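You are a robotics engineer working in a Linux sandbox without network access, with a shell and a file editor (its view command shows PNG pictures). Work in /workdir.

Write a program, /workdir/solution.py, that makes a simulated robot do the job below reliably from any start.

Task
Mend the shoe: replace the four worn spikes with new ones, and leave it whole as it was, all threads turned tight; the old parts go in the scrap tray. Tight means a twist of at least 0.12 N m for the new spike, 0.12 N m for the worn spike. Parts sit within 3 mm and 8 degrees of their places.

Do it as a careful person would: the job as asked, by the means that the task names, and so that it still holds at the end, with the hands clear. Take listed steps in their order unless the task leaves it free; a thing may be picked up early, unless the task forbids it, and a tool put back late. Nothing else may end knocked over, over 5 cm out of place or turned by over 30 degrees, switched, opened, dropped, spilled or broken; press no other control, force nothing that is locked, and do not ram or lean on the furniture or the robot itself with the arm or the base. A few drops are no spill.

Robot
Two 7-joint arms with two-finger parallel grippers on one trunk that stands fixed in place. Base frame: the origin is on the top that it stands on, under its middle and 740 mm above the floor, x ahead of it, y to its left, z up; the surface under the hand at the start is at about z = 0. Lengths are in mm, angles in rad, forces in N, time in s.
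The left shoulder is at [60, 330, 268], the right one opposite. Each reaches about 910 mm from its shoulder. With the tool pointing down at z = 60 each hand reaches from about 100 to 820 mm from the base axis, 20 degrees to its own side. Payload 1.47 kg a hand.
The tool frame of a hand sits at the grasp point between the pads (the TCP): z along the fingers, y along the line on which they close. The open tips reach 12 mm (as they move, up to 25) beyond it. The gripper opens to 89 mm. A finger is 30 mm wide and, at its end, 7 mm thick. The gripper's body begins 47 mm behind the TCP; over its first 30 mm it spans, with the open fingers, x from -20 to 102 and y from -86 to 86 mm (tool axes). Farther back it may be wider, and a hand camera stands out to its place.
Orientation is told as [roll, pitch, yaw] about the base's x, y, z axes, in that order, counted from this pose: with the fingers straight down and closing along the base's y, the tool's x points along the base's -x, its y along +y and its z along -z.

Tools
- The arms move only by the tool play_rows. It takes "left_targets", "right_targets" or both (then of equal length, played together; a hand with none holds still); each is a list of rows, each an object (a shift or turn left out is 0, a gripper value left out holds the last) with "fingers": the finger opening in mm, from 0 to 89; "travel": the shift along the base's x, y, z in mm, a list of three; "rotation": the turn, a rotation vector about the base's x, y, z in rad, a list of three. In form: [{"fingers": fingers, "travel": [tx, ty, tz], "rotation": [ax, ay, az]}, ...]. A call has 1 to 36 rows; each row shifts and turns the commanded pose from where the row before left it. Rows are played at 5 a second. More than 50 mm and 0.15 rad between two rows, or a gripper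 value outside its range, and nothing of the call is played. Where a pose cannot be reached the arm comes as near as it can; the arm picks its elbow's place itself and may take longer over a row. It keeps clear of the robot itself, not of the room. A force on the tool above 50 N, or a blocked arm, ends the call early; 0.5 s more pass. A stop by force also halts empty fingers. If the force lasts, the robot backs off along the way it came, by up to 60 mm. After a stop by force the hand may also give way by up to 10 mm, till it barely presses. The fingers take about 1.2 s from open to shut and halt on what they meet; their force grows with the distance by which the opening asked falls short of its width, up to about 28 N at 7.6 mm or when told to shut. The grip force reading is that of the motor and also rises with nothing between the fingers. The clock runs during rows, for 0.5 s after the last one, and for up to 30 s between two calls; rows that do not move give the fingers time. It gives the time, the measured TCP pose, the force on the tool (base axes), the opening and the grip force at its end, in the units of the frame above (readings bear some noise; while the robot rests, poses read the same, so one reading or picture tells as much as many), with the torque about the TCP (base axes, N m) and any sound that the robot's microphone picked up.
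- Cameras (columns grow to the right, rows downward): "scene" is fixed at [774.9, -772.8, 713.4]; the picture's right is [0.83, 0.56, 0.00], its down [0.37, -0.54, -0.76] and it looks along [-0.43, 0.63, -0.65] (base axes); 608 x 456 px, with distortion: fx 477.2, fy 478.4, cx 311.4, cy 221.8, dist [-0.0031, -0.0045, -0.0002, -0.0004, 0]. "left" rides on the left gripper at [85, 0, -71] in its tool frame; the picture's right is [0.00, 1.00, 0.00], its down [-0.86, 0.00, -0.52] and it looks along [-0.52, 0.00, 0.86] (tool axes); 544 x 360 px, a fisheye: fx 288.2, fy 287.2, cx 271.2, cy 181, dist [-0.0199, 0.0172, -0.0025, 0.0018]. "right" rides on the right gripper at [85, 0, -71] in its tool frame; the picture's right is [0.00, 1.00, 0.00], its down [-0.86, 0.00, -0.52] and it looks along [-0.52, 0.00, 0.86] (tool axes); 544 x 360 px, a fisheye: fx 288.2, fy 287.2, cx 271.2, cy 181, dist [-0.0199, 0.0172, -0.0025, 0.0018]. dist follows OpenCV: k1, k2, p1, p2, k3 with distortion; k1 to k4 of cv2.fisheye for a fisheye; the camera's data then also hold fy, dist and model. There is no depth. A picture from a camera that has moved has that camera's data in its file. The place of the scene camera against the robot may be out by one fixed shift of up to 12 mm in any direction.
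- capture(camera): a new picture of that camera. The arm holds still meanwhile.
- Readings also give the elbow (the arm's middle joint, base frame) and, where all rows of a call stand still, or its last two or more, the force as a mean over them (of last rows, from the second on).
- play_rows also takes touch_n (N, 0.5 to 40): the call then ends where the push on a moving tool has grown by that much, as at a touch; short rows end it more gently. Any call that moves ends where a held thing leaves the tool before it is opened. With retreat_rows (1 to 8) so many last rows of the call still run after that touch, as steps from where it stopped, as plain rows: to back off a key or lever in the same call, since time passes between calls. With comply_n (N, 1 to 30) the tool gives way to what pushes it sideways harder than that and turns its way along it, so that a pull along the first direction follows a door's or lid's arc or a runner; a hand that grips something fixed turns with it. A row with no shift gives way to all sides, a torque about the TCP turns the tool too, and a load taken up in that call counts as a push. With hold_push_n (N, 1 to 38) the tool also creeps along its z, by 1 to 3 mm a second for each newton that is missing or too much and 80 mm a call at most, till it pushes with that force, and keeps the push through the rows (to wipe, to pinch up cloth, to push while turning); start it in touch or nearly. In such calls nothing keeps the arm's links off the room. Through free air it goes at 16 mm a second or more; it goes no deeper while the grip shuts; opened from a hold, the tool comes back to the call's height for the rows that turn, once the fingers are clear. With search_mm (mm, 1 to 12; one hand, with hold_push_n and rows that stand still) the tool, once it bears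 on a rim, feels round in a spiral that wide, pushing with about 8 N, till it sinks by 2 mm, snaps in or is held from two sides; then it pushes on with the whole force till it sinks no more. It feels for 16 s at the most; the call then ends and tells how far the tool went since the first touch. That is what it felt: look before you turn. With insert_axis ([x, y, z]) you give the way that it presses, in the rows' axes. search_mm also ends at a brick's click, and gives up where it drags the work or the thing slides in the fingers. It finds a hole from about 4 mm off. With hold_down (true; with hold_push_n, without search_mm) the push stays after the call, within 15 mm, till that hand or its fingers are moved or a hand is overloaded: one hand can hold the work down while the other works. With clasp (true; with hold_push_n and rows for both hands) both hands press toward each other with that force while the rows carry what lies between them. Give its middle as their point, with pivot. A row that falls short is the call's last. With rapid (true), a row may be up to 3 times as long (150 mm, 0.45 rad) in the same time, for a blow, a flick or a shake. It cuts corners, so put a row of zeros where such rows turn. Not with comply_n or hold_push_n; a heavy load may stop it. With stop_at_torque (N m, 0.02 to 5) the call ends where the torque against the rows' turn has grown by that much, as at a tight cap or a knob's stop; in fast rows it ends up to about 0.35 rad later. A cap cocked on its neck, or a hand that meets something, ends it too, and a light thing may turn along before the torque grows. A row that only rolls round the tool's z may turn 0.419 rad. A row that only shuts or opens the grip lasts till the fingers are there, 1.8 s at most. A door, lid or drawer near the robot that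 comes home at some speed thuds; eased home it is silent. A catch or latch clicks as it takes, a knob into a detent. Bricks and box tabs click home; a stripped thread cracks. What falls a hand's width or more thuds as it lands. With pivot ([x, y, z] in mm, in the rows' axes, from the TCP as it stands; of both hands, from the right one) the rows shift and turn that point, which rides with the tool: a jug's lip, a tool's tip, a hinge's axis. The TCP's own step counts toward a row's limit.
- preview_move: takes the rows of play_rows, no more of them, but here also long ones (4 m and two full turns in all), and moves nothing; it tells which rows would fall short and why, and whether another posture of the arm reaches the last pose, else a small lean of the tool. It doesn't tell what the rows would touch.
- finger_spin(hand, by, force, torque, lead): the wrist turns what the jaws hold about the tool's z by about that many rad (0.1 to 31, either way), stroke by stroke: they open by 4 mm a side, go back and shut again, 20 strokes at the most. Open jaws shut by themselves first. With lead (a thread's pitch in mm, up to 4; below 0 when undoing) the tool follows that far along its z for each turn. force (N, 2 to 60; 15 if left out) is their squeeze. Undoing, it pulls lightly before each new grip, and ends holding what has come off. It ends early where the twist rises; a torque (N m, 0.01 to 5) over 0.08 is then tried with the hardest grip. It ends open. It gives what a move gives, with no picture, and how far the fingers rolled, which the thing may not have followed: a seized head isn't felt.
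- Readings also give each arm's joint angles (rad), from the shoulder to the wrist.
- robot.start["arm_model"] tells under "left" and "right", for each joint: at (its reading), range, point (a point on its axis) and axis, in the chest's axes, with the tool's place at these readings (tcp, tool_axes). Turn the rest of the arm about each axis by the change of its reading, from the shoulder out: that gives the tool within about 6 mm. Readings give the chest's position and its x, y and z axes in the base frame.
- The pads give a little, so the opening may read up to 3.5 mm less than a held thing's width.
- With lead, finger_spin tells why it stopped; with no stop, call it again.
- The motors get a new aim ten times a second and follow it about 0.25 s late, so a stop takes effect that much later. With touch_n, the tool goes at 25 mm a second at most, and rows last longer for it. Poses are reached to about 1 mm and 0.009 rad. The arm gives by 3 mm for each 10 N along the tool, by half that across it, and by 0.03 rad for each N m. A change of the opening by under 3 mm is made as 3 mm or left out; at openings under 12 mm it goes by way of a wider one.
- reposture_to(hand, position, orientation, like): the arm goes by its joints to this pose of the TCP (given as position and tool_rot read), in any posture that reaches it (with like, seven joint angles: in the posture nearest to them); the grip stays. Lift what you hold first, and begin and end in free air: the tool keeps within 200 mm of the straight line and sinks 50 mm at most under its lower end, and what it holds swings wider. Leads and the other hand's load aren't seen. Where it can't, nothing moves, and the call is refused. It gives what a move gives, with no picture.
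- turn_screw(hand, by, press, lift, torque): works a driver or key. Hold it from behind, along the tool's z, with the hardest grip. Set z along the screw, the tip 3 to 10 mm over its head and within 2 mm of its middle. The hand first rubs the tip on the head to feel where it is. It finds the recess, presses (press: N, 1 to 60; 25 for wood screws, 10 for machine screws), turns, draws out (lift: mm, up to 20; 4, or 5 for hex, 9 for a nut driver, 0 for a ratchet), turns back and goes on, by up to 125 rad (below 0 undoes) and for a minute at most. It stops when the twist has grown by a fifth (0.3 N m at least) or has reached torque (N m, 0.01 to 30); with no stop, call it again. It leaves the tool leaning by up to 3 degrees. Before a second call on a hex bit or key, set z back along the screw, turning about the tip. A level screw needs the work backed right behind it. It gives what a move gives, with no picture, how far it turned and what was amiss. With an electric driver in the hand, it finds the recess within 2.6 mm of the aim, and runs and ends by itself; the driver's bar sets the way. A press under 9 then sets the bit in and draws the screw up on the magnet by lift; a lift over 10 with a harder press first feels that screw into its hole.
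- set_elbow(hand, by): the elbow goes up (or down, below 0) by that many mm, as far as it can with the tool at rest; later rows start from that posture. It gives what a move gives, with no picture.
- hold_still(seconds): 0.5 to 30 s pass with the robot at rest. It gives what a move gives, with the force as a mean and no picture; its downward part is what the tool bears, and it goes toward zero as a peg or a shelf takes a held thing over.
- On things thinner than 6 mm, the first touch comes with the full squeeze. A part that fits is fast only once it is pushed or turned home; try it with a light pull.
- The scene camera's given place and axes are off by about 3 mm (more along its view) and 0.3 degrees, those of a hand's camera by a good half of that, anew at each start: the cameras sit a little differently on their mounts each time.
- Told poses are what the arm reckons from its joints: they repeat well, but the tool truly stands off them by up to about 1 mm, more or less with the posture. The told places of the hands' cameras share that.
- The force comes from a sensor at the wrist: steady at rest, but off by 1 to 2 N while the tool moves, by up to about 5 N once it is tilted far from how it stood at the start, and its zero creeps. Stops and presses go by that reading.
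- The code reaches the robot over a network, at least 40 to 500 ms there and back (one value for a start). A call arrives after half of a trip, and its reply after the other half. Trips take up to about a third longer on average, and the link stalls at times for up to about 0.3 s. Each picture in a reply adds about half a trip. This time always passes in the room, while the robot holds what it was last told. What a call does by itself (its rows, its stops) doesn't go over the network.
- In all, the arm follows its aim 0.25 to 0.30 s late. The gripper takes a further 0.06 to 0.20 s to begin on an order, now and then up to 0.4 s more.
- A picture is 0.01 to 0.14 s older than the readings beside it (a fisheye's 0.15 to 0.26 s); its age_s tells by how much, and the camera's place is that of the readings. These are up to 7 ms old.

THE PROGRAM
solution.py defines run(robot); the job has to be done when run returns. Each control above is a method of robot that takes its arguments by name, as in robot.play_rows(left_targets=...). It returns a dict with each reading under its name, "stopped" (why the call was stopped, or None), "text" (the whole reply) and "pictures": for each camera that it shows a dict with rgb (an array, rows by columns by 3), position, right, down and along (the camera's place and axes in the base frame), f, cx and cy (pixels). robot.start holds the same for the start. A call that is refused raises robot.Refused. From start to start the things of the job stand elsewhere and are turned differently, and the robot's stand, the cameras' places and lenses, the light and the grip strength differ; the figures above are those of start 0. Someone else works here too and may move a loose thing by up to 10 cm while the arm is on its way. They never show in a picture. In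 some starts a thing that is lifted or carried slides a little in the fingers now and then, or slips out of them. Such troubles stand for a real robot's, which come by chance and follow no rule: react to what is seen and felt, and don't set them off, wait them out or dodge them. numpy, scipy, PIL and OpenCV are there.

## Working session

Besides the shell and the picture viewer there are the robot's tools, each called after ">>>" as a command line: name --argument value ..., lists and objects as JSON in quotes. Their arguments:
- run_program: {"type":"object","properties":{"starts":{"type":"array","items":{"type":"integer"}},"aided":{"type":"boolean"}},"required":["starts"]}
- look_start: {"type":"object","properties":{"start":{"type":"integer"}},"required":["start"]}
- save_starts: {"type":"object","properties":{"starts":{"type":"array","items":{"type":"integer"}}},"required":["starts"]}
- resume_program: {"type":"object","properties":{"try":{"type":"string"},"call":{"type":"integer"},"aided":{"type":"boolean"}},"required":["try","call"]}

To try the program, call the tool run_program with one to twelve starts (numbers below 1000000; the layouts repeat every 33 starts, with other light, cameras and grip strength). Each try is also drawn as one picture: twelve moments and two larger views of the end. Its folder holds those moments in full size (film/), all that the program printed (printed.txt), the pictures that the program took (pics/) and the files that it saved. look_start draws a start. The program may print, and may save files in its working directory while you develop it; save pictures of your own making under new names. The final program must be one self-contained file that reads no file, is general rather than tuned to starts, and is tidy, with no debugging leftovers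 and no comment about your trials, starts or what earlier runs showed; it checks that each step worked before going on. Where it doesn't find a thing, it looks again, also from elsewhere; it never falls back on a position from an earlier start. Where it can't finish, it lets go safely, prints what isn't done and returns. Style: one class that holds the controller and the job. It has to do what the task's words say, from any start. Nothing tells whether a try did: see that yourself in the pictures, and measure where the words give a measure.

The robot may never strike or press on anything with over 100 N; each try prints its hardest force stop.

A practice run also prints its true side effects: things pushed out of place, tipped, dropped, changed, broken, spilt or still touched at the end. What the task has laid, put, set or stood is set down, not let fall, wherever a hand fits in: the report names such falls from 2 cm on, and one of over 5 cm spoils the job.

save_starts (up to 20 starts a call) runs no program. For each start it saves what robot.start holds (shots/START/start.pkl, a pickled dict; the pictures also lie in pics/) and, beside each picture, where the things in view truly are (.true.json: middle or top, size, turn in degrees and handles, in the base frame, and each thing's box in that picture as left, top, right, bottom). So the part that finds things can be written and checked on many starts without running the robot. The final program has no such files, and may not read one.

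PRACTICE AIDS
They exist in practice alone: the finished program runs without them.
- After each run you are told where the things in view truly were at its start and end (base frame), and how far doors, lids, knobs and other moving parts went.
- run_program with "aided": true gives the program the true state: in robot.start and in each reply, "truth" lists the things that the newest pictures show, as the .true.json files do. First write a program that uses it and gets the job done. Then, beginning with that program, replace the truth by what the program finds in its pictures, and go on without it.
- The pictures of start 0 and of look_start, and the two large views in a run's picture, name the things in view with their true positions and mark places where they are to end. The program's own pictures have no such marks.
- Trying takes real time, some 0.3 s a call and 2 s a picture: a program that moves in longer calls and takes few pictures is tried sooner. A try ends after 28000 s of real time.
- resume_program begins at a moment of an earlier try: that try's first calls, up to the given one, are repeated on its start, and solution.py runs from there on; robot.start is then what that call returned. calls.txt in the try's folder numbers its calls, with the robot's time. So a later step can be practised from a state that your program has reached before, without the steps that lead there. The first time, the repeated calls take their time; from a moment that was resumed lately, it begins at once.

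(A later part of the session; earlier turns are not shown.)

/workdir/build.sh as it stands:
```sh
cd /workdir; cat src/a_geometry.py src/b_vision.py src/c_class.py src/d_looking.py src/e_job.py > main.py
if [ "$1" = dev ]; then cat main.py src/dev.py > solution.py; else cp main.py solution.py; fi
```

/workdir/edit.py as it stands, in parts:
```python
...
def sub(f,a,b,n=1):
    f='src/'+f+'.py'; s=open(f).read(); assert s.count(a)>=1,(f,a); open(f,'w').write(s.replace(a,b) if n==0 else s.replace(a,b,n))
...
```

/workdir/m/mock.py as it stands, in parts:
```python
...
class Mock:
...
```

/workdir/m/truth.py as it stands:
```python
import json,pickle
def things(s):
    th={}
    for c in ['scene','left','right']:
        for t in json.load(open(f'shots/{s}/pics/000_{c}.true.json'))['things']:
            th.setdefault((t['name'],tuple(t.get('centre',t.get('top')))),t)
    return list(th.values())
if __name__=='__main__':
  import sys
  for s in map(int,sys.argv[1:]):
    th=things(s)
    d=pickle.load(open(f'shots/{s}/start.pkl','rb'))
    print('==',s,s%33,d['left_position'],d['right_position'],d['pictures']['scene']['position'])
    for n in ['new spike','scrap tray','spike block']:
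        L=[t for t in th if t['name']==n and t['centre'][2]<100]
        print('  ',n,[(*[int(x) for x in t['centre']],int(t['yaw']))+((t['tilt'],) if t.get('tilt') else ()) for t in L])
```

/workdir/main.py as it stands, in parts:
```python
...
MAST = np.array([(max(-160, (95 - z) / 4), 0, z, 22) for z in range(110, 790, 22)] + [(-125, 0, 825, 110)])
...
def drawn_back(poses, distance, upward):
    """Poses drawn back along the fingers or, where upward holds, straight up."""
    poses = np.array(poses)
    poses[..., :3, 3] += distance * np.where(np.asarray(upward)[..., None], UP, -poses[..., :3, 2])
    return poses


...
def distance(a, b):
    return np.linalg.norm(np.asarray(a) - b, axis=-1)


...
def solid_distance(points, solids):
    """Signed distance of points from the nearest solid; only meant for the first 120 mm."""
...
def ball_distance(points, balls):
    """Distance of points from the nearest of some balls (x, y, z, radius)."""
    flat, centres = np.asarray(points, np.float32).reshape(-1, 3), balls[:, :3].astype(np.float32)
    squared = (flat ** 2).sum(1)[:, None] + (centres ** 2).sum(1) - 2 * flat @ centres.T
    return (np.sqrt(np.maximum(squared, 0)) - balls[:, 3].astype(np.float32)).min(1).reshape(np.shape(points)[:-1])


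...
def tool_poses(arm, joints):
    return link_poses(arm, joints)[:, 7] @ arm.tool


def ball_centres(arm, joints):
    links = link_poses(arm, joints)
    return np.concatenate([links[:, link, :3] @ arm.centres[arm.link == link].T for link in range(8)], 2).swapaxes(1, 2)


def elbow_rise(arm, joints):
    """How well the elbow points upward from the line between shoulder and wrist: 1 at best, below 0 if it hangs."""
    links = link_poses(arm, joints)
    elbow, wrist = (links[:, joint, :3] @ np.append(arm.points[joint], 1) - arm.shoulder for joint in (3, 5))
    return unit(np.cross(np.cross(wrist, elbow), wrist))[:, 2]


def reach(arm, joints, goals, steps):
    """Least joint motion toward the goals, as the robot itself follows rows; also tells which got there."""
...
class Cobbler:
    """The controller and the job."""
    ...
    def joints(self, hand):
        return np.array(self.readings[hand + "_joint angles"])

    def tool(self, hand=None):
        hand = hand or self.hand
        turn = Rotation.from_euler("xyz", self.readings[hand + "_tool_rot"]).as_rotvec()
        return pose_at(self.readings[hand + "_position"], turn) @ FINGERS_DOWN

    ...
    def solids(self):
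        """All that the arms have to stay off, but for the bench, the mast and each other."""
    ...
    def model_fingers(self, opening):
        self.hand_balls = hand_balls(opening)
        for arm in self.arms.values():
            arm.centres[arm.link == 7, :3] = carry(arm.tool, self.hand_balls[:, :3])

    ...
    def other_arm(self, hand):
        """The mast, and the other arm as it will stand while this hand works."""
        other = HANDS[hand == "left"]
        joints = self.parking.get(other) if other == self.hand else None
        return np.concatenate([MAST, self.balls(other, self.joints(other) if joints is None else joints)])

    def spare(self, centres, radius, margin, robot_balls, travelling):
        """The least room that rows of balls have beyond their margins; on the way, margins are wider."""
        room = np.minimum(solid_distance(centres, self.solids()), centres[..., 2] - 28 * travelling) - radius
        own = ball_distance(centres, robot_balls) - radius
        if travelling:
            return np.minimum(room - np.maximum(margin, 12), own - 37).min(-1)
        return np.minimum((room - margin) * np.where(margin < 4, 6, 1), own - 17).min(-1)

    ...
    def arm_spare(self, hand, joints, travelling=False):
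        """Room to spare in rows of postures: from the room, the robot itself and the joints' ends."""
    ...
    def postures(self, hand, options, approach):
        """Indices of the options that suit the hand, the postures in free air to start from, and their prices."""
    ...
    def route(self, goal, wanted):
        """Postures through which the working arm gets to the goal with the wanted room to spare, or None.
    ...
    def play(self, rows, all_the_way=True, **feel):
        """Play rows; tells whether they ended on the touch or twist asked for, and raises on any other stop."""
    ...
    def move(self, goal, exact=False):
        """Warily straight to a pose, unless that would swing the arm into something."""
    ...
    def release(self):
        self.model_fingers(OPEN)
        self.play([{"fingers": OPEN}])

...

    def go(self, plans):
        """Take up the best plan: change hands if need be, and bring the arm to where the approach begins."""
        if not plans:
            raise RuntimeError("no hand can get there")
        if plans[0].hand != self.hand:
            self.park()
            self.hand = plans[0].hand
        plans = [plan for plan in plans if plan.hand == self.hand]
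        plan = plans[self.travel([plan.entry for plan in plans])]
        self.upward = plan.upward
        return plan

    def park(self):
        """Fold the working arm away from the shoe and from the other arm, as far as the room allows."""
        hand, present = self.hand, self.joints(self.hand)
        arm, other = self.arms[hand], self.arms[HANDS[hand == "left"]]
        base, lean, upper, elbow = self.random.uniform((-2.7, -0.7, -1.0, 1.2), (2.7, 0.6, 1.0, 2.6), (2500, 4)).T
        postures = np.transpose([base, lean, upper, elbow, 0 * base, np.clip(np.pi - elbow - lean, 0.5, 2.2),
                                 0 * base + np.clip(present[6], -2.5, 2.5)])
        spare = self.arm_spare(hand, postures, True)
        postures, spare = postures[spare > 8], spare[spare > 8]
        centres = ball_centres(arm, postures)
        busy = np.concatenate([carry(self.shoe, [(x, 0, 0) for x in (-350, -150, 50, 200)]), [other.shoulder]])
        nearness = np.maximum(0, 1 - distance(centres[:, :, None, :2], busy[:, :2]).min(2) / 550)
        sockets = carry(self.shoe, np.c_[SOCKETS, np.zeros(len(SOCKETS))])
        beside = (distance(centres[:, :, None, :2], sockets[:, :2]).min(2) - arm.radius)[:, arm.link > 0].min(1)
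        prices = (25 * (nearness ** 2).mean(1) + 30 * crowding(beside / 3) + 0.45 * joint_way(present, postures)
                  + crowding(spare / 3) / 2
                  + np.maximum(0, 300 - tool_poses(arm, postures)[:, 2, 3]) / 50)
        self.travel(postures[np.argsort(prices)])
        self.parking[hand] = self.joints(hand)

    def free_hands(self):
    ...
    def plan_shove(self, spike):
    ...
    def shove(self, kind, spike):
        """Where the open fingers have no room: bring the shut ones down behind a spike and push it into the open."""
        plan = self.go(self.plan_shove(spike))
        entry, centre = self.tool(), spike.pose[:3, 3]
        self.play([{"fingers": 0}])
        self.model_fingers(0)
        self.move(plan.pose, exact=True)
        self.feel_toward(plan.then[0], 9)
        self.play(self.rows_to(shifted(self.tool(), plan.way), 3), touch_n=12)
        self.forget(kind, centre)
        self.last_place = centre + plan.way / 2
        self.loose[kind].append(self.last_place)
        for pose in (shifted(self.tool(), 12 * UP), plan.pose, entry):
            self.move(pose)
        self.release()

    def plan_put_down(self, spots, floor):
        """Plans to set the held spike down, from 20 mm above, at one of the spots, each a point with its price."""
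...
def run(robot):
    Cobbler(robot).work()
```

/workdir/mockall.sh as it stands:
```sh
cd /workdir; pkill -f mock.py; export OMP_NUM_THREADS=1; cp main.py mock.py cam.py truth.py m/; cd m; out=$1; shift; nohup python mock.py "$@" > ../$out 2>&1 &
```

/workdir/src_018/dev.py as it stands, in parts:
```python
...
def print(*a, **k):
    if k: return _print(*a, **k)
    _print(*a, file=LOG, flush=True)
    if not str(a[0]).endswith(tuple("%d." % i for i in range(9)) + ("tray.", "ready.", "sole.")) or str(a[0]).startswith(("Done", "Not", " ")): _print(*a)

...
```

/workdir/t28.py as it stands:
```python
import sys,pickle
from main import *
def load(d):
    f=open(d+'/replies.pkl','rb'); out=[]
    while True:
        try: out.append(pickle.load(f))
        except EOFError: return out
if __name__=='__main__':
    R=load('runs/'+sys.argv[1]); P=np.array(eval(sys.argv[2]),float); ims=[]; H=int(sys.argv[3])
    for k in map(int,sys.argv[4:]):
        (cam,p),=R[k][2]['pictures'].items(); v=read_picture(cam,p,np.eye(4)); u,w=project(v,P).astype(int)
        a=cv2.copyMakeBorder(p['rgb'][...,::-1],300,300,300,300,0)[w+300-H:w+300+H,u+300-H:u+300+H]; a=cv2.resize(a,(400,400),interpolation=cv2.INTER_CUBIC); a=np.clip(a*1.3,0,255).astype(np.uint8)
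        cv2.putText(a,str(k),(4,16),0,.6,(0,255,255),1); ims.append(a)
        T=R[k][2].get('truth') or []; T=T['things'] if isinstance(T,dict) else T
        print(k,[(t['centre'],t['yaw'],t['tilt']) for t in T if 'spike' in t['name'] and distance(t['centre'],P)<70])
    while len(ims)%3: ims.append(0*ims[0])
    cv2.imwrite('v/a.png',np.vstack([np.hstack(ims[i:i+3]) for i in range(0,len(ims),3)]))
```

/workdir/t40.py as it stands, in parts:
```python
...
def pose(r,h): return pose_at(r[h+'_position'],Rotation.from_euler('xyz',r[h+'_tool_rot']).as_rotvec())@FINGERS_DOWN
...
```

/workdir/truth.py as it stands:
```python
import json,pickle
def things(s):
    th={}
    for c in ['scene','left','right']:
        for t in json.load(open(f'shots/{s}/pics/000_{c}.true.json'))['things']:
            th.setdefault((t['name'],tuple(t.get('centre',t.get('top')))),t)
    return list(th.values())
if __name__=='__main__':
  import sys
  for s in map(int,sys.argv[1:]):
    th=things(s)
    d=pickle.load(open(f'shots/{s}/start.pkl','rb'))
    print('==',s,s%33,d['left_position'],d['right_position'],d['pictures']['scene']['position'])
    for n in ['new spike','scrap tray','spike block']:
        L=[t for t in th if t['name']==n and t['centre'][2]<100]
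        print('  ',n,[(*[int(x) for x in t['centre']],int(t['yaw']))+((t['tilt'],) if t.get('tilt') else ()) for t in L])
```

```bash
cd /workdir; cat t48.py; cat t47.py; cat mock_b.txt | cut -c1-200 | grep -v "no free way"
```

```text
# null-space shifts made by the robot itself
import sys,re,types,glob
from t28 import *
np.set_printoptions(precision=2,suppress=True,linewidth=220)
rows=[]
for d in sys.argv[1:]:
    R=load(d); c=Cobbler(types.SimpleNamespace(start=R[0])); prev=R[0]
    for k,r in enumerate(R[1:],1):
        if r[0] in('capture','refused'): continue
        if r[0]=='play_rows':
            h='left' if 'left_targets' in r[1] else 'right'; a=c.arms[h]; q0=np.array(prev[h+'_joint angles']); q1=np.array(r[2][h+'_joint angles'])
            T0,T1=tool_poses(a,np.array([q0,q1])); s,t=difference(T1,T0); q=q0[None]; n=int(max(np.linalg.norm(s)/10,np.linalg.norm(t)/.15))+1
            if np.linalg.norm(t)<2.8:
                for i in range(1,n+1): q=reach(a,q,(pose_at(T0[:3,3]+s*i/n,t*i/n)@shifted(T0,-T0[:3,3]))[None],2)[0]
                C=ball_centres(a,np.array([q[0],q1,q0])); dev=distance(C[0],C[1])[a.link<7].max()
                aa,bb=a.pairs; D=distance(C[:,aa],C[:,bb])-a.radius[aa]-a.radius[bb]
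                rows.append((d[5:],k,h[0],dev,q0,q[0],q1,D.min(1),(a.link[aa[D[0].argmin()]],a.link[bb[D[0].argmin()]]),np.linalg.norm(s),np.linalg.norm(t),elbow_rise(a,np.array([q[0],q1]))))
        prev=r[2]
pickle.dump(rows,open('shifts.pkl','wb'))
print(len(rows))
for r in rows:
    if r[3]>12: print(r[0],r[1],r[2],'dev %.0f'%r[3],'pred',r[5],'d',r[6]-r[5],'self',r[7].round(),'%d-%d'%r[8],'s %.0f t %.2f'%r[9:11],r[11])
import sys,re,types
from t28 import *
np.set_printoptions(precision=2,suppress=True,linewidth=200)
d='runs/'+sys.argv[1]; R=load(d); L=open(d+'/log.txt').read()
m=re.findall(r'shoe \[\s*([-\d.]+)\s+([-\d.]+)\s*\] ([-\d.]+)',L)[-1]
c=Cobbler(types.SimpleNamespace(start=R[0])); c.shoe=pose_at((float(m[0]),float(m[1]),0),np.radians(float(m[2]))*UP)
for k in range(int(sys.argv[2]),int(sys.argv[3])+1):
    r=R[k]
    if r[0] in('capture','refused'): continue
    c.readings=r[2]; h=c.hand=r[1].get('hand') or ('left' if 'left_targets' in r[1] else 'right'); a=c.arms[h]; q=c.joints(h)
    C=ball_centres(a,q[None])[0]; S=carry(np.linalg.inv(c.shoe),C); i=np.argmax(S[:,0]+a.radius)
    aa,bb=a.pairs; D=distance(C[aa],C[bb])-a.radius[aa]-a.radius[bb]; j=D.argmin()
    print(k,r[0][:4],q,'elbow',r[2][h+'_elbow'],'maxx %.0f L%d'%(S[i,0]+a.radius[i],a.link[i]),'self %.0f L%d-L%d'%(D[j],a.link[aa[j]],a.link[bb[j]]),'room %.0f'%c.link_room(q[None])[0],'rise %.2f'%elbow_rise(a,q[None])[0])
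    if os.environ.get('T') if (os:=__import__('os')) else 0: print('    ',[l for l in r[2]['text'].split('\n') if not l.startswith(('left_','right_','chest','time','truth'))])
print(c.arms[h].limits)
28 OK  sim 673s calls 349 pics 38 minclear 13.9 falls [] cpu 45s
26 BAD sim 732s calls 363 pics 87 minclear 12.7 falls [] cpu 378s
     Not done: socket 8 is empty.
```

```bash
cd /workdir; cat > t50.py <<'EOF'
# why no route: debug in the mock
import sys,os,pickle
from mock import *
n=int(sys.argv[1])
m=Mock(n,0,0,n)
old=Cobbler.travel
def travel(c,goals):
    try: return old(c,goals)
    except RuntimeError:
        h=c.hand; a=c.arms[h]; q=np.array([c.joints(h),*goals[:4]])
        C=ball_centres(a,q); aa,bb=a.pairs; some=a.link>=2
        print('   NOWAY',h,'held',c.held and c.held.kind,'\n',q,'\n spare',c.arm_spare(h,q,True),'room',c.spare(C[:,some],a.radius[some],a.margin[some],c.other_arm(h),True),'self',(distance(C[:,aa],C[:,bb])-a.gaps).min(1),'rise',elbow_rise(a,q),'\n tool',tool_poses(a,q)[:,:3,3], flush=True)
        st={k:v for k,v in vars(c).items() if k not in('robot',)}
        pickle.dump((st,goals),open('noway%d.pkl'%n,'wb'))
        raise SystemExit
Cobbler.travel=travel
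run(m)
EOF
OMP_NUM_THREADS=1 timeout 500 python t50.py 26; cat mock_b.txt | cut -c1-200 | grep -v "no free way"
```

```text
Getting ready.
Unscrewing the worn spike in socket 1.
Laying worn spike 1 in the tray.
Fetching a new spike for socket 1.
Starting a new spike in socket 1.
Fetching a new spike for socket 1.
Starting a new spike in socket 1.
Unscrewing the worn spike in socket 5.
Laying worn spike 2 in the tray.
Fetching a new spike for socket 5.
   NOWAY left held None 
 [[ 1.61  0.19 -0.03  2.19 -0.51  0.64  1.45]
 [-1.93 -1.03 -2.01  1.6  -1.53  2.03  2.55]
 [-1.93 -1.03 -2.01  1.6  -1.53  2.03  2.55]
 [ 2.92  1.59 -1.53  1.67  0.61  1.28  1.42]
 [-1.92 -1.03 -2.01  1.6  -1.52  2.03  2.55]] 
 spare [10.03 -9.18 -9.18 -7.76 -7.76] room [10.03 -9.18 -9.18 -7.76 -7.76] self [112.08  72.19  72.19 112.77  72.14] rise [0.98 0.63 0.63 0.01 0.63] 
 tool [[  99.8  -180.88  121.07]
 [  36.02 -208.96  119.45]
 [  36.02 -208.96  119.45]
 [  34.02 -208.96  119.45]
 [  34.02 -208.96  119.45]]
28 OK  sim 673s calls 349 pics 38 minclear 13.9 falls [] cpu 45s
26 BAD sim 732s calls 363 pics 87 minclear 12.7 falls [] cpu 378s
     Not done: socket 8 is empty.
22 OK  sim 783s calls 395 pics 44 minclear 7.4 falls [] cpu 62s
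```

```bash
cd /workdir; cat edit.py; python - <<'EOF'
from edit import *
sub(C,'''        self.travel(postures[np.argsort(prices)])
        self.parking[hand] = self.joints(hand)
''','''        usual = [self.parking[hand]] if hand in self.parking else []  # the other hand's plans count on it
        self.travel(usual + list(postures[np.argsort(prices)]))
        self.parking[hand] = self.joints(hand)
''')
EOF
sh build.sh; OMP_NUM_THREADS=1 timeout 500 python t50.py 26; cat mock_b.txt | cut -c1-200 | grep -v "no free way"
```

```text
import re
def sub(f,a,b,n=1):
    f='src/'+f+'.py'; s=open(f).read(); assert s.count(a)>=1,(f,a); open(f,'w').write(s.replace(a,b) if n==0 else s.replace(a,b,n))
def method(f,name,new):
    f='src/'+f+'.py'; s=open(f).read(); m=re.search(r'    def %s\(self.*?\n(?=\n    def |\n    # ---|\n\ndef |\Z)'%name,s,re.S); assert m,name
    open(f,'w').write(s[:m.start()]+new.strip('\n')+'\n'+s[m.end():])
A,B,C,D,E='a_geometry','b_vision','c_class','d_looking','e_job'
Getting ready.
Unscrewing the worn spike in socket 1.
Laying worn spike 1 in the tray.
Fetching a new spike for socket 1.
Starting a new spike in socket 1.
Fetching a new spike for socket 1.
Starting a new spike in socket 1.
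Unscrewing the worn spike in socket 5.
Laying worn spike 2 in the tray.
Fetching a new spike for socket 5.
   NOWAY left held None 
 [[ 0.43  1.03  1.54  2.12 -1.57  1.48 -2.68]
 [ 1.21  1.03  1.13  1.6  -1.53  2.03  2.55]
 [ 1.21  1.03  1.13  1.6  -1.53  2.03  2.55]
 [ 0.81  0.94  1.26  2.   -1.67  1.72  2.43]
 [ 1.22  1.03  1.13  1.6  -1.53  2.03  2.55]] 
 spare [ 23.73  -9.21  -9.21 -10.18  -7.8 ] room [ 23.73  -9.21  -9.21 -10.18  -7.8 ] self [112.46  72.14  72.14  88.    72.  ] rise [0.48 0.62 0.62 0.64 0.62] 
 tool [[  88.93 -190.24  117.93]
 [  36.02 -209.02  119.45]
 [  36.02 -209.02  119.45]
 [  95.03 -197.94   95.98]
 [  34.02 -209.02  119.45]]
28 OK  sim 673s calls 349 pics 38 minclear 13.9 falls [] cpu 45s
26 BAD sim 732s calls 363 pics 87 minclear 12.7 falls [] cpu 378s
     Not done: socket 8 is empty.
22 OK  sim 783s calls 395 pics 44 minclear 7.4 falls [] cpu 62s
13 OK  sim 732s calls 370 pics 41 minclear 9.2 falls [] cpu 56s
```

```bash
cd /workdir; cat > t51.py <<'EOF'
import sys,pickle,time
from mock import *
n=int(sys.argv[1]); st,goals=pickle.load(open('noway%d.pkl'%n,'rb'))
c=Cobbler.__new__(Cobbler); vars(c).update(st)
h=c.hand; a=c.arms[h]
def why(q):
    C=ball_centres(a,q[None])[0]; m=a.link>=2; C=C[m]; r=a.radius[m]; L=a.link[m]
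    room=np.minimum(solid_distance(C,c.solids()),C[:,2]-28)-r-np.maximum(a.margin[m],12); own=ball_distance(C,c.other_arm(h))-r-37; mast=ball_distance(C,MAST)-r-37
    return 'room %.0f L%d r%.0f | own %.0f L%d r%.0f mast %.0f'%(room.min(),L[room.argmin()],r[room.argmin()],own.min(),L[own.argmin()],r[own.argmin()],mast.min())
print(len(goals), c.shoe[:3,3], [x.shoulder for x in c.arms.values()])
for g in goals[:3]:
    T=tool_poses(a,g[None]); print(g,T[0,:3,3],T[0,:3,2],T[0,:3,0],why(g))
    for up in (False,True):
      q=g[None]
      for d in range(20,221,40):
        q,ok=reach(a,q,drawn_back(T,d,up),4); print('   ',up,d,ok,c.arm_spare(h,q,True),why(q[0]))
for s in range(4):
    c.random=np.random.default_rng(s); t=time.time(); print([None if (r:=c.route(goals[0],w)) is None else len(r) for w in (12,2)],time.time()-t)
EOF
OMP_NUM_THREADS=1 python t51.py 26
```

```text
14 [ 193.05 -171.98    0.  ] [array([ 59.9, 330.2, 267.9]), array([  59.9, -329.8,  267.9])]
[ 1.21  1.03  1.13  1.6  -1.53  2.03  2.55] [  36.02 -209.02  119.45] [ 0.84 -0.   -0.54] [0.54 0.   0.84] room 54 L2 r52 | own -9 L7 r11 mast 2
    False 20 [ True] [-3.04] room 54 L2 r52 | own -3 L4 r42 mast -3
    False 60 [ True] [-16.41] room 54 L2 r52 | own -16 L4 r42 mast -16
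    False 100 [ True] [-28.88] room 54 L2 r52 | own -29 L4 r42 mast -29
    False 140 [ True] [-48.59] room 54 L2 r52 | own -49 L4 r42 mast -49
    False 180 [ True] [-74.23] room 54 L2 r52 | own -74 L4 r45 mast -74
    False 220 [ True] [-96.87] room 54 L2 r52 | own -97 L4 r47 mast -97
    True 20 [ True] [-7.95] room 54 L2 r52 | own -8 L7 r11 mast 1
    True 60 [ True] [-10.84] room 54 L2 r52 | own -11 L5 r42 mast -2
    True 100 [ True] [-41.84] room 54 L2 r52 | own -42 L5 r42 mast -4
    True 140 [ True] [-64.89] room 54 L2 r52 | own -65 L5 r42 mast -6
    True 180 [ True] [-85.05] room 54 L2 r52 | own -85 L5 r42 mast -9
    True 220 [ True] [-109.88] room 54 L2 r52 | own -110 L5 r42 mast -12
[ 1.21  1.03  1.13  1.6  -1.53  2.03  2.55] [  36.02 -209.02  119.45] [ 0.84 -0.   -0.54] [0.54 0.   0.84] room 54 L2 r52 | own -9 L7 r11 mast 2
    False 20 [ True] [-3.04] room 54 L2 r52 | own -3 L4 r42 mast -3
    False 60 [ True] [-16.41] room 54 L2 r52 | own -16 L4 r42 mast -16
    False 100 [ True] [-28.88] room 54 L2 r52 | own -29 L4 r42 mast -29
    False 140 [ True] [-48.59] room 54 L2 r52 | own -49 L4 r42 mast -49
    False 180 [ True] [-74.23] room 54 L2 r52 | own -74 L4 r45 mast -74
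    False 220 [ True] [-96.87] room 54 L2 r52 | own -97 L4 r47 mast -97
    True 20 [ True] [-7.95] room 54 L2 r52 | own -8 L7 r11 mast 1
    True 60 [ True] [-10.84] room 54 L2 r52 | own -11 L5 r42 mast -2
    True 100 [ True] [-41.84] room 54 L2 r52 | own -42 L5 r42 mast -4
    True 140 [ True] [-64.89] room 54 L2 r52 | own -65 L5 r42 mast -6
    True 180 [ True] [-85.05] room 54 L2 r52 | own -85 L5 r42 mast -9
    True 220 [ True] [-109.88] room 54 L2 r52 | own -110 L5 r42 mast -12
[ 0.81  0.94  1.26  2.   -1.67  1.72  2.43] [  95.03 -197.94   95.98] [ 0.74 -0.2  -0.64] [ 0.62 -0.17  0.77] room 16 L7 r4 | own -10 L7 r11 mast 6
    False 20 [ True] [-3.59] room 29 L7 r4 | own -4 L7 r11 mast 2
    False 60 [ True] [-3.07] room 54 L2 r52 | own -3 L6 r46 mast -3
    False 100 [ True] [-9.47] room 54 L2 r52 | own -9 L5 r42 mast -9
    False 140 [ True] [-28.06] room 54 L2 r52 | own -28 L5 r42 mast -28
    False 180 [ True] [-45.41] room 54 L2 r52 | own -45 L5 r42 mast -45
    False 220 [ True] [-65.03] room 54 L2 r52 | own -65 L4 r42 mast -65
    True 20 [ True] [-11.37] room 16 L7 r4 | own -11 L7 r11 mast 5
    True 60 [ True] [-10.43] room 19 L7 r4 | own -10 L7 r11 mast 3
    True 100 [ True] [-17.5] room 41 L7 r4 | own -17 L5 r42 mast 2
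    True 140 [ True] [-46.08] room 54 L2 r52 | own -46 L5 r42 mast 0
    True 180 [ True] [-61.9] room 54 L2 r52 | own -62 L5 r42 mast -0
    True 220 [ True] [-56.79] room 54 L2 r52 | own -57 L5 r42 mast 0
[None, None] 3.6215760707855225
[None, 2] 3.2056691646575928
[None, None] 3.368593215942383
[None, 5] 3.4834558963775635
```

```bash
cd /workdir; ls runs | tail -45 | tr '\n' ' '; grep -n "shove" runs/017_start26/log.txt | cut -c1-260 | head -40
```

```text
007_start0 008_start0 009_start0 010_start0 011_start0 012_start0 013_start0 014_start0 014_start1 014_start20 014_start22 015_start13 015_start22 015_start25 015_start26 015_start7 016_start0 017_start13 017_start22 017_start26 018_start35 018_start36 018_start37 018_start38 018_start39 018_start41 018_start42 018_start43 018_start44 018_start45 018_start47 018_start48 019_start0 020_start49 020_start50 020_start51 020_start52 020_start54 020_start56 020_start57 020_start60 020_start61 020_start63 020_start64 020_start71 564:403 fetch>shove l 1x{'fingers': 0}  t 807.7 p [36.5, -208.8, 119.9] r [0.009, 0.997, -3.136] F [0.2, 0.2, 0.5] Tz 0.0 w 0.0  ['stops so far: 2, the hardest at 50 N']
565:404 fetch>shove>move l 8x{'travel': [14.64, -0.0, -9.59]}  t 810.1 p [153.0, -208.8, 42.4] r [-0.001, 0.995, 3.14] F [-0.2, 0.1, 0.5] Tz -0.01 w 0.0  ['stops so far: 2, the hardest at 50 N']
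566:405 fetch>shove>feel_toward l 9x{'travel': [0.07, -0.0, -1.47]} {'touch_n': 3.0} t 812.6 p [154.1, -208.6, 29.2] r [0.0, 0.995, -3.142] F [0.5, -0.3, 0.2] Tz 0.07 w 0.0  ['stops so far: 2, the hardest at 50 N']
567:406 fetch>shove>move l 17x{'travel': [-2.94, 0.0, 0.0]} {'touch_n': 12} t 816.7 p [104.2, -208.8, 29.2] r [0.0, 0.995, -3.142] F [0.5, 0.3, 0.6] Tz -0.02 w 0.0  ['stops so far: 2, the hardest at 50 N']
568:407 fetch>shove>move l 1x{'travel': [0.0, 0.0, 12.0]}  t 817.6 p [104.7, -208.4, 41.3] r [-0.002, 0.995, 3.142] F [0.3, 0.1, 0.4] Tz 0.01 w 0.0  ['stops so far: 2, the hardest at 50 N']
569:408 fetch>shove>move l 3x{'travel': [16.31, -0.14, 0.63]}  t 818.9 p [153.7, -209.4, 43.5] r [-0.002, 0.995, 3.142] F [0.3, 0.1, 0.3] Tz 0.0 w 0.0  ['stops so far: 2, the hardest at 50 N']
570:409 fetch>shove>move l 7x{'travel': [-16.76, 0.07, 10.89]}  t 821.0 p [35.8, -208.1, 119.1] r [-0.012, 0.998, 3.131] F [0.5, 0.2, 0.3] Tz 0.01 w 0.0  ['stops so far: 2, the hardest at 50 N']
571:410 fetch>shove>release l 1x{'fingers': 36.0}  t 822.5 p [36.2, -208.7, 119.3] r [-0.012, 0.997, 3.131] F [0.3, 0.1, 0.4] Tz -0.01 w 36.0  ['stops so far: 2, the hardest at 50 N']
586:421 fetch>shove l 1x{'fingers': 0}  t 854.8 p [88.3, -218.0, 101.5] r [-0.002, -0.351, -1.045] F [0.5, 0.1, -0.3] Tz -0.01 w 0.0  ['stops so far: 2, the hardest at 50 N']
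587:422 fetch>shove>move l 3x{'travel': [3.36, -5.83, -18.63]}  t 856.1 p [97.4, -235.0, 46.1] r [0.0, -0.347, -1.047] F [-0.2, 0.0, -0.2] Tz 0.04 w 0.0  ['stops so far: 2, the hardest at 50 N']
588:423 fetch>shove>move l 1x{'travel': [0.99, -0.48, -0.48]}  t 857.0 p [99.4, -235.6, 45.8] r [0.0, -0.347, -1.047] F [0.5, 0.0, -0.1] Tz 0.0 w 0.0  ['stops so far: 2, the hardest at 50 N']
589:424 fetch>shove>feel_toward l 10x{'travel': [-0.1, 0.01, -1.42]} {'touch_n': 3.0} t 859.7 p [98.6, -235.9, 31.4] r [0.0, -0.347, -1.047] F [0.2, 0.1, -0.2] Tz 0.0 w 0.0  ['stops so far: 2, the hardest at 50 N']
590:425 fetch>shove>move l 17x{'travel': [-1.47, 2.55, 0.0]} {'touch_n': 12} t 863.8 p [73.2, -193.1, 31.2] r [0.0, -0.347, -1.047] F [0.3, -0.1, 0.1] Tz 0.0 w 0.0  ['stops so far: 2, the hardest at 50 N']
591:426 fetch>shove>move l 1x{'travel': [0.0, 0.0, 12.0]}  t 864.7 p [72.9, -192.7, 42.9] r [0.0, -0.347, -1.047] F [0.0, 0.2, -0.6] Tz 0.01 w 0.0  ['stops so far: 2, the hardest at 50 N']
592:427 fetch>shove>move l 3x{'travel': [8.5, -14.26, 0.91]}  t 866.0 p [98.2, -235.6, 46.2] r [0.005, -0.352, -1.049] F [0.0, 0.1, -0.1] Tz 0.01 w 0.0  ['stops so far: 2, the hardest at 50 N']
593:428 fetch>shove>move l 3x{'travel': [-3.3, 6.0, 18.33]}  t 867.3 p [88.0, -218.1, 101.9] r [-0.001, -0.349, -1.047] F [-0.1, -0.1, -0.1] Tz 0.01 w 0.0  ['stops so far: 2, the hardest at 50 N']
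594:429 fetch>shove>release l 1x{'fingers': 36.0}  t 868.8 p [88.4, -218.0, 101.7] r [-0.002, -0.349, -1.045] F [0.0, -0.1, 0.1] Tz 0.01 w 36.0  ['stops so far: 2, the hardest at 50 N']
```

```bash
cd /workdir; python - <<'EOF'
from edit import *
sub(C,'''    def go(self, plans):
        """Take up the best plan: change hands if need be, and bring the arm to where the approach begins."""
        if not plans:
            raise RuntimeError("no hand can get there")
        if plans[0].hand != self.hand:
            self.park()
            self.hand = plans[0].hand
        plans = [plan for plan in plans if plan.hand == self.hand]
''','''    def choose_hand(self, plans):
        """Change to the hand of the best plan, and keep the plans for that hand."""
        if not plans:
            raise RuntimeError("no hand can get there")
        if plans[0].hand != self.hand:
            self.park()
            self.hand = plans[0].hand
        return [plan for plan in plans if plan.hand == self.hand]

    def go(self, plans):
        """Take up the best plan that can be reached: bring the arm to where its approach begins."""
        plans = self.choose_hand(plans)
''')
sub(E,'''        plan = self.go(self.plan_shove(spike))
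        entry, centre = self.tool(), spike.pose[:3, 3]
        self.play([{"fingers": 0}])
        self.model_fingers(0)
        self.move(plan.pose, exact=True)
''','''        plans = self.choose_hand(self.plan_shove(spike))
        self.play([{"fingers": 0}])
        self.model_fingers(0)
        outside, plan = self.joints(self.hand), self.go(plans)
        entry, centre = self.tool(), spike.pose[:3, 3]
        self.move(plan.pose, exact=True)
''')
sub(E,'''            self.move(pose)
        self.release()
''','''            self.move(pose)
        self.travel([outside])
        self.release()
''')
EOF
sh build.sh; OMP_NUM_THREADS=1 timeout 500 python t50.py 26; cat mock_b.txt | cut -c1-200 | grep -v "no free way"
```

```text
Getting ready.
Unscrewing the worn spike in socket 1.
Laying worn spike 1 in the tray.
Fetching a new spike for socket 1.
Starting a new spike in socket 1.
Fetching a new spike for socket 1.
Starting a new spike in socket 1.
Unscrewing the worn spike in socket 5.
Laying worn spike 2 in the tray.
Fetching a new spike for socket 5.
    [close] 3.7 left ['play', 'move', 'shove', 'fetch', 'attempt'] L 7 r 11.0 [  49. -268.  111.] [ 1.09  1.05  1.1   1.69 -1.59  1.95  2.56]
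    [close] 3.0 left ['play', 'move', 'shove', 'fetch', 'attempt'] L 7 r 11.0 [  58. -268.  105.] [ 1.08  1.05  1.09  1.71 -1.6   1.93  2.56]
Fetching a new spike for socket 5.
Starting a new spike in socket 5.
Unscrewing the worn spike in socket 6.
Laying worn spike 3 in the tray.
Fetching a new spike for socket 6.
Starting a new spike in socket 6.
Fetching a new spike for socket 6.
Starting a new spike in socket 6.
Unscrewing the worn spike in socket 8.
Laying worn spike 4 in the tray.
Fetching a new spike for socket 8.
Starting a new spike in socket 8.
Fetching a new spike for socket 8.
Starting a new spike in socket 8.
Checking the work.
Done: 4 spikes replaced and tight, the worn ones are in the tray.
28 OK  sim 673s calls 349 pics 38 minclear 13.9 falls [] cpu 45s
26 BAD sim 732s calls 363 pics 87 minclear 12.7 falls [] cpu 378s
     Not done: socket 8 is empty.
22 OK  sim 783s calls 395 pics 44 minclear 7.4 falls [] cpu 62s
13 OK  sim 732s calls 370 pics 41 minclear 9.2 falls [] cpu 56s
30 OK  sim 715s calls 363 pics 41 minclear 14.3 falls [] cpu 62s
3 OK  sim 625s calls 326 pics 35 minclear 11.9 falls [] cpu 35s
2 OK  sim 682s calls 357 pics 39 minclear 14.2 falls [] cpu 39s
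```

```bash
cd /workdir; sh mockall.sh mock_b.txt 26 59 92 22 55 88 13 46 79 28 61 94; ls shots | tr '\n' ' '; sh build.sh dev
```

```text
0 1 10 1000 11 12 13 14 15 16 17 18 19 2 20 2001 21 22 23 24 25 26 27 28 29 3 30 31 32 33 4 40 5 50002 53 55 6 62 66 7 73 8 86 88 9 
```

>>> save_starts --starts '[59,92,46,79,61,94]'

```text
shots/59: start.pkl, pics/000_scene.true.json, pics/000_right.true.json, pics/000_left.true.json
shots/92: start.pkl, pics/000_scene.true.json, pics/000_right.true.json, pics/000_left.true.json
shots/46: start.pkl, pics/000_scene.true.json, pics/000_right.true.json, pics/000_left.true.json
shots/79: start.pkl, pics/000_scene.true.json, pics/000_right.true.json, pics/000_left.true.json
shots/61: start.pkl, pics/000_scene.true.json, pics/000_right.true.json, pics/000_left.true.json
shots/94: start.pkl, pics/000_scene.true.json, pics/000_right.true.json, pics/000_left.true.json
```

```bash
cd /workdir; ls -la m | head; sleep 560; cat mock_b.txt | cut -c1-200
```

```text
total 120
drwxr-xr-x  2 agent agent  4096 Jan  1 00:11 .
drwxr-xr-x 13 agent agent  4096 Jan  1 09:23 ..
-rw-r--r--  1 agent agent  1811 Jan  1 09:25 cam.py
-rw-r--r--  1 agent agent 91619 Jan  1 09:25 main.py
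-rw-r--r--  1 agent agent 11150 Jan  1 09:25 mock.py
lrwxrwxrwx  1 agent agent     8 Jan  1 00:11 shots -> ../shots
-rw-r--r--  1 agent agent   751 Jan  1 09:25 truth.py
26 OK  sim 810s calls 409 pics 44 minclear 3.0 falls [] cpu 82s
         [close] 3.7 left ['play', 'move', 'shove', 'fetch', 'attempt'] L 7 r 11.0 [  49. -268.  111.] [ 1.09  1.05  1.1   1.69 -1.59  1.95  2.56]
         [close] 3.0 left ['play', 'move', 'shove', 'fetch', 'attempt'] L 7 r 11.0 [  58. -268.  105.] [ 1.08  1.05  1.09  1.71 -1.6   1.93  2.56]
59 OK  sim 768s calls 385 pics 40 minclear 3.0 falls [] cpu 65s
         [close] 3.8 left ['play', 'move', 'shove', 'fetch', 'attempt'] L 7 r 11.0 [  49. -268.  111.] [ 1.1   1.04  1.1   1.7  -1.58  1.94  2.56]
         [close] 3.0 left ['play', 'move', 'shove', 'fetch', 'attempt'] L 7 r 11.0 [  58. -268.  105.] [ 1.08  1.04  1.09  1.71 -1.59  1.93  2.56]
92 OK  sim 826s calls 419 pics 50 minclear 0.1 falls [] cpu 109s
       That failed: there is no free way for the arm.
       That failed: there is no free way for the arm.
         [close] 3.2 left ['play', 'move', 'shove', 'fetch', 'attempt'] L 7 r 11.0 [  41. -271.  116.] [ 2.88  1.63 -1.48  1.74  0.66  1.17  1.39]
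         [close] 0.8 left ['play', 'move', 'shove', 'fetch', 'attempt'] L 7 r 11.0 [  50. -271.  111.] [ 2.87  1.63 -1.47  1.75  0.67  1.15  1.39]
         [close] 0.1 left ['play', 'move', 'shove', 'fetch', 'attempt'] L 7 r 11.0 [  58. -271.  105.] [ 2.87  1.64 -1.46  1.76  0.68  1.12  1.38]
22 OK  sim 816s calls 407 pics 44 minclear 6.5 falls [] cpu 75s
55 OK  sim 843s calls 424 pics 49 minclear -5.3 falls [] cpu 98s
         [close] 3.9 right ['play', 'shove', 'fetch', 'attempt', 'work'] L 7 r 11.0 [ 40. -46.  29.] [ 1.91  0.08  0.13  2.94 -1.55  1.01  2.47]
         [close] 1.5 right ['play', 'shove', 'fetch', 'attempt', 'work'] L 7 r 11.0 [ 38. -45.  29.] [ 1.92  0.08  0.13  2.94 -1.54  1.02  2.47]
         [close] -0.8 right ['play', 'shove', 'fetch', 'attempt', 'work'] L 7 r 11.0 [ 35. -44.  29.] [ 1.92  0.08  0.14  2.93 -1.53  1.02  2.47]
         [close] -3.0 right ['play', 'shove', 'fetch', 'attempt', 'work'] L 7 r 11.0 [ 32. -43.  29.] [ 1.93  0.09  0.14  2.92 -1.52  1.02  2.47]
         [close] -5.3 right ['play', 'shove', 'fetch', 'attempt', 'work'] L 7 r 11.0 [ 29. -43.  29.] [ 1.93  0.09  0.15  2.92 -1.51  1.02  2.46]
       That failed: there is no free way for the arm.
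88 OK  sim 764s calls 386 pics 42 minclear 7.3 falls [] cpu 62s
13 OK  sim 732s calls 370 pics 41 minclear 9.2 falls [] cpu 48s
46 OK  sim 711s calls 358 pics 40 minclear 8.6 falls [] cpu 61s
```

>>> run_program --starts '[94,92,62,65,85,88]' --aided true

```text
start 94: the program ran to its end; ended at 727 s after 352 calls; force stops 0; side effects: none; picture: runs/022_start94/film.png
truly, at the start (base frame, mm): new spike middle [169.0, 80.0, 7.0], turned 171.0 degrees; new spike middle [120.0, -97.0, 7.0], turned -124.0 degrees; new spike middle [387.0, 221.0, 141.0], turned -135.0 degrees; new spike middle [311.0, 224.0, 141.0], turned -135.0 degrees; new spike middle [383.0, -20.0, 7.0], turned -22.0 degrees; new spike middle [244.0, 149.0, 141.0], turned -135.0 degrees; new spike middle [280.0, 113.0, 141.0], turned -135.0 degrees; new spike middle [81.0, 116.0, 7.0], turned -157.0 degrees; worn spike middle [397.0, 276.0, 140.0], turned -135.0 degrees; worn spike middle [345.0, 263.0, 140.0], turned -135.0 degrees; worn spike middle [351.0, 184.0, 140.0], turned -135.0 degrees; worn spike middle [227.0, 96.0, 140.0], turned -135.0 degrees; scrap top [478.0, 300.0, 4.0], turned -17.0 degrees; spike block middle [290.0, -10.0, 8.0], turned -134.0 degrees; scrap tray middle [478.0, 300.0, 15.0], turned -17.0 degrees
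truly, at the end (base frame, mm): new spike middle [351.0, 184.0, 141.0], turned -172.0 degrees; new spike middle [397.0, 276.0, 141.0], turned -88.0 degrees; new spike middle [387.0, 221.0, 141.0], turned -135.0 degrees; new spike middle [311.0, 224.0, 141.0], turned -135.0 degrees; new spike middle [227.0, 96.0, 141.0], turned 17.0 degrees; new spike middle [244.0, 149.0, 141.0], turned -135.0 degrees; new spike middle [280.0, 113.0, 141.0], turned -135.0 degrees; new spike middle [345.0, 263.0, 141.0], turned -14.0 degrees; worn spike middle [454.0, 288.0, 10.0], turned 120.0 degrees; worn spike middle [485.0, 260.0, 10.0], turned -147.0 degrees; worn spike middle [444.0, 327.0, 10.0], turned 149.0 degrees; worn spike middle [501.0, 307.0, 10.0], turned 180.0 degrees; scrap top [478.0, 300.0, 4.0], turned -17.0 degrees
  That failed: the fingers didn't close on a spike's rim.
Checking the work.
Done: 4 spikes replaced and tight, the worn ones are in the tray.
sim time 726.8 calls 352 cpu 38

start 92: the program ran to its end; ended at 1182 s after 494 calls; force stops 0; side effects: none; picture: runs/022_start92/film.png
truly, at the start (base frame, mm): new spike middle [73.0, -184.0, 7.0], turned 81.0 degrees; new spike middle [296.0, -250.0, 7.0], turned 30.0 degrees; new spike middle [217.0, 30.0, 141.0], turned -90.0 degrees; new spike middle [162.0, -22.0, 141.0], turned -90.0 degrees; new spike middle [275.0, -361.0, 7.0], turned 172.0 degrees; new spike middle [167.0, -122.0, 141.0], turned -90.0 degrees; new spike middle [218.0, -122.0, 141.0], turned -90.0 degrees; new spike middle [148.0, -209.0, 7.0], turned 98.0 degrees; worn spike middle [186.0, 76.0, 140.0], turned -90.0 degrees; worn spike middle [158.0, 30.0, 140.0], turned -90.0 degrees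; worn spike middle [218.0, -22.0, 140.0], turned -90.0 degrees; worn spike middle [193.0, -172.0, 140.0], turned -90.0 degrees; scrap top [188.0, 165.0, 4.0], turned -132.0 degrees; spike block middle [190.0, -305.0, 8.0], turned -90.0 degrees
truly, at the end (base frame, mm): new spike middle [193.0, -172.0, 141.0], turned 114.0 degrees; new spike middle [218.0, -22.0, 141.0], turned 51.0 degrees; new spike middle [217.0, 30.0, 141.0], turned -90.0 degrees; new spike middle [162.0, -22.0, 141.0], turned -90.0 degrees; new spike middle [158.0, 30.0, 141.0], turned 176.0 degrees; new spike middle [167.0, -122.0, 141.0], turned -90.0 degrees; new spike middle [218.0, -122.0, 141.0], turned -90.0 degrees; new spike middle [186.0, 76.0, 141.0], turned -140.0 degrees; worn spike middle [140.0, 162.0, 10.0], turned -13.0 degrees; worn spike middle [173.0, 152.0, 10.0], turned -15.0 degrees; worn spike middle [172.0, 202.0, 10.0], turned -105.0 degrees; worn spike middle [226.0, 185.0, 10.0], turned 135.0 degrees; scrap top [188.0, 165.0, 4.0], turned -131.0 degrees
  That failed: the fingers didn't close on a spike's rim.
  That failed: there is no free way for the arm.
  That failed: there is no free way for the arm.
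  That failed: there is no free way for the arm.
  That failed: there is no free way for the arm.
  That failed: there is no free way for the arm.
  That failed: there is no free way for the arm.
  That failed: there is no free way for the arm.
  That failed: there is no free way for the arm.
  That failed: there is no free way for the arm.
Checking the work.
Done: 4 spikes replaced and tight, the worn ones are in the tray.
sim time 1181.7 calls 494 cpu 209

start 62: the program ran to its end; ended at 741 s after 351 calls; force stops 0; side effects: none; picture: runs/022_start62/film.png
truly, at the start (base frame, mm): new spike middle [613.0, -326.0, 7.0], turned 99.0 degrees; new spike middle [386.0, -344.0, 7.0], turned 39.0 degrees; new spike middle [344.0, -179.0, 141.0], turned -45.0 degrees; new spike middle [342.0, -255.0, 141.0], turned -45.0 degrees; new spike middle [694.0, -464.0, 7.0], turned -103.0 degrees; new spike middle [416.0, -322.0, 141.0], turned -45.0 degrees; new spike middle [452.0, -286.0, 141.0], turned -45.0 degrees; new spike middle [549.0, -457.0, 7.0], turned 4.0 degrees; worn spike middle [290.0, -168.0, 140.0], turned -45.0 degrees; worn spike middle [303.0, -221.0, 140.0], turned -45.0 degrees; worn spike middle [382.0, -215.0, 140.0], turned -45.0 degrees; worn spike middle [470.0, -339.0, 140.0], turned -45.0 degrees; scrap top [191.0, -64.0, 4.0], turned -45.0 degrees; spike block middle [468.0, -495.0, 8.0], turned -30.0 degrees; scrap tray middle [191.0, -64.0, 15.0], turned -45.0 degrees
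truly, at the end (base frame, mm): new spike middle [303.0, -221.0, 141.0], turned 139.0 degrees; new spike middle [470.0, -339.0, 141.0], turned 64.0 degrees; new spike middle [344.0, -179.0, 141.0], turned -45.0 degrees; new spike middle [342.0, -255.0, 141.0], turned -45.0 degrees; new spike middle [290.0, -168.0, 141.0], turned -35.0 degrees; new spike middle [416.0, -322.0, 141.0], turned -45.0 degrees; new spike middle [452.0, -286.0, 141.0], turned -45.0 degrees; new spike middle [382.0, -215.0, 141.0], turned 55.0 degrees; worn spike middle [190.0, -12.0, 11.0], turned -133.0 degrees; worn spike middle [143.0, -60.0, 11.0], turned -86.0 degrees; worn spike middle [205.0, -103.0, 10.0], turned -179.0 degrees; worn spike middle [192.0, -60.0, 10.0], turned -165.0 degrees; scrap top [191.0, -62.0, 4.0], turned -45.0 degrees
Checking the work.
Done: 4 spikes replaced and tight, the worn ones are in the tray.
sim time 740.8 calls 351 cpu 37

start 65: the program ran to its end; ended at 720 s after 378 calls; force stops 0; side effects: none; picture: runs/022_start65/film.png
truly, at the start (base frame, mm): new spike middle [527.0, -330.0, 7.0], turned 46.0 degrees; new spike middle [550.0, -581.0, 7.0], turned -79.0 degrees; new spike middle [309.0, -214.0, 141.0], turned -45.0 degrees; new spike middle [307.0, -290.0, 141.0], turned -45.0 degrees; new spike middle [405.0, -183.0, 7.0], turned 123.0 degrees; new spike middle [381.0, -357.0, 141.0], turned -45.0 degrees; new spike middle [417.0, -321.0, 141.0], turned -45.0 degrees; new spike middle [600.0, -393.0, 7.0], turned -93.0 degrees; worn spike middle [255.0, -204.0, 140.0], turned -45.0 degrees; worn spike middle [267.0, -256.0, 140.0], turned -45.0 degrees; worn spike middle [346.0, -250.0, 140.0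], turned -45.0 degrees; worn spike middle [435.0, -374.0, 140.0], turned -45.0 degrees; scrap top [216.0, -178.0, 4.0], turned -82.0 degrees; scrap tray middle [216.0, -178.0, 15.0], turned -82.0 degrees
truly, at the end (base frame, mm): new spike middle [267.0, -256.0, 141.0], turned 112.0 degrees; new spike middle [346.0, -250.0, 141.0], turned -40.0 degrees; new spike middle [309.0, -214.0, 141.0], turned -45.0 degrees; new spike middle [307.0, -290.0, 141.0], turned -45.0 degrees; new spike middle [435.0, -374.0, 141.0], turned 93.0 degrees; new spike middle [381.0, -357.0, 141.0], turned -45.0 degrees; new spike middle [417.0, -321.0, 141.0], turned -45.0 degrees; new spike middle [255.0, -204.0, 141.0], turned -79.0 degrees; worn spike middle [178.0, -150.0, 10.0], turned 91.0 degrees; worn spike middle [229.0, -161.0, 10.0], turned -57.0 degrees; worn spike middle [194.0, -188.0, 10.0], turned -31.0 degrees; worn spike middle [207.0, -140.0, 10.0], turned -31.0 degrees; scrap top [216.0, -177.0, 4.0], turned -82.0 degrees
Checking the work.
Done: 4 spikes replaced and tight, the worn ones are in the tray.
sim time 720.2 calls 378 cpu 44

start 85: the program ran to its end; ended at 715 s after 370 calls; force stops 0; side effects: none; picture: runs/022_start85/film.png
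truly, at the start (base frame, mm): new spike middle [358.0, -388.0, 7.0], turned 40.0 degrees; new spike middle [527.0, -493.0, 7.0], turned 80.0 degrees; new spike middle [274.0, -108.0, 141.0], turned -45.0 degrees; new spike middle [271.0, -184.0, 141.0], turned -45.0 degrees; new spike middle [240.0, -256.0, 7.0], turned 2.0 degrees; new spike middle [346.0, -251.0, 141.0], turned -45.0 degrees; new spike middle [382.0, -215.0, 141.0], turned -45.0 degrees; new spike middle [455.0, -281.0, 7.0], turned 52.0 degrees; worn spike middle [219.0, -98.0, 140.0], turned -45.0 degrees; worn spike middle [232.0, -150.0, 140.0], turned -45.0 degrees; worn spike middle [311.0, -144.0, 140.0], turned -45.0 degrees; worn spike middle [399.0, -268.0, 140.0], turned -45.0 degrees; scrap top [190.0, -66.0, 4.0], turned 138.0 degrees; scrap tray middle [190.0, -66.0, 15.0], turned 138.0 degrees; spike block middle [491.0, -364.0, 8.0], turned -45.0 degrees
truly, at the end (base frame, mm): new spike middle [232.0, -150.0, 141.0], turned 106.0 degrees; new spike middle [219.0, -98.0, 141.0], turned 135.0 degrees; new spike middle [274.0, -108.0, 141.0], turned -45.0 degrees; new spike middle [271.0, -184.0, 141.0], turned -45.0 degrees; new spike middle [399.0, -268.0, 141.0], turned 40.0 degrees; new spike middle [346.0, -251.0, 141.0], turned -45.0 degrees; new spike middle [382.0, -215.0, 141.0], turned -45.0 degrees; new spike middle [311.0, -144.0, 141.0], turned 109.0 degrees; worn spike middle [182.0, -52.0, 11.0], turned -110.0 degrees; worn spike middle [155.0, -57.0, 11.0], turned -135.0 degrees; worn spike middle [172.0, -71.0, 11.0], turned 156.0 degrees; worn spike middle [172.0, -25.0, 10.0], turned 21.0 degrees; scrap top [190.0, -66.0, 4.0], turned 138.0 degrees
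Checking the work.
Done: 4 spikes replaced and tight, the worn ones are in the tray.
sim time 715.4 calls 370 cpu 46

start 88: the program ran to its end; ended at 1022 s after 474 calls; force stops 0; side effects: none; picture: runs/022_start88/film.png
truly, at the start (base frame, mm): new spike middle [118.0, -51.0, 7.0], turned 88.0 degrees; new spike middle [89.0, -163.0, 7.0], turned -53.0 degrees; new spike middle [217.0, 130.0, 141.0], turned -90.0 degrees; new spike middle [162.0, 78.0, 141.0], turned -90.0 degrees; new spike middle [69.0, 122.0, 7.0], turned 14.0 degrees; new spike middle [167.0, -22.0, 141.0], turned -90.0 degrees; new spike middle [218.0, -22.0, 141.0], turned -90.0 degrees; new spike middle [272.0, -314.0, 11.0], turned -50.0 degrees; worn spike middle [186.0, 176.0, 140.0], turned -90.0 degrees; worn spike middle [158.0, 130.0, 140.0], turned -90.0 degrees; worn spike middle [218.0, 78.0, 140.0], turned -90.0 degrees; worn spike middle [193.0, -72.0, 140.0], turned -90.0 degrees; scrap top [218.0, 247.0, 4.0], turned 38.0 degrees; scrap tray middle [218.0, 247.0, 15.0], turned 38.0 degrees; spike block middle [277.0, -242.0, 8.0], turned -73.0 degrees
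truly, at the end (base frame, mm): new spike middle [186.0, 176.0, 141.0], turned 69.0 degrees; new spike middle [218.0, 78.0, 141.0], turned 70.0 degrees; new spike middle [217.0, 130.0, 141.0], turned -90.0 degrees; new spike middle [162.0, 78.0, 141.0], turned -90.0 degrees; new spike middle [193.0, -72.0, 141.0], turned 7.0 degrees; new spike middle [167.0, -22.0, 141.0], turned -90.0 degrees; new spike middle [218.0, -22.0, 141.0], turned -90.0 degrees; new spike middle [158.0, 130.0, 141.0], turned 76.0 degrees; worn spike middle [267.0, 244.0, 10.0], turned 165.0 degrees; worn spike middle [223.0, 232.0, 10.0], turned -71.0 degrees; worn spike middle [197.0, 273.0, 10.0], turned 166.0 degrees; worn spike middle [249.0, 274.0, 10.0], turned 19.0 degrees; scrap top [218.0, 247.0, 4.0], turned 38.0 degrees
  That failed: there is no free way for the arm.
  That failed: there is no free way for the arm.
  That failed: there is no free way for the arm.
Checking the work.
Done: 4 spikes replaced and tight, the worn ones are in the tray.
sim time 1021.6 calls 474 cpu 133
```

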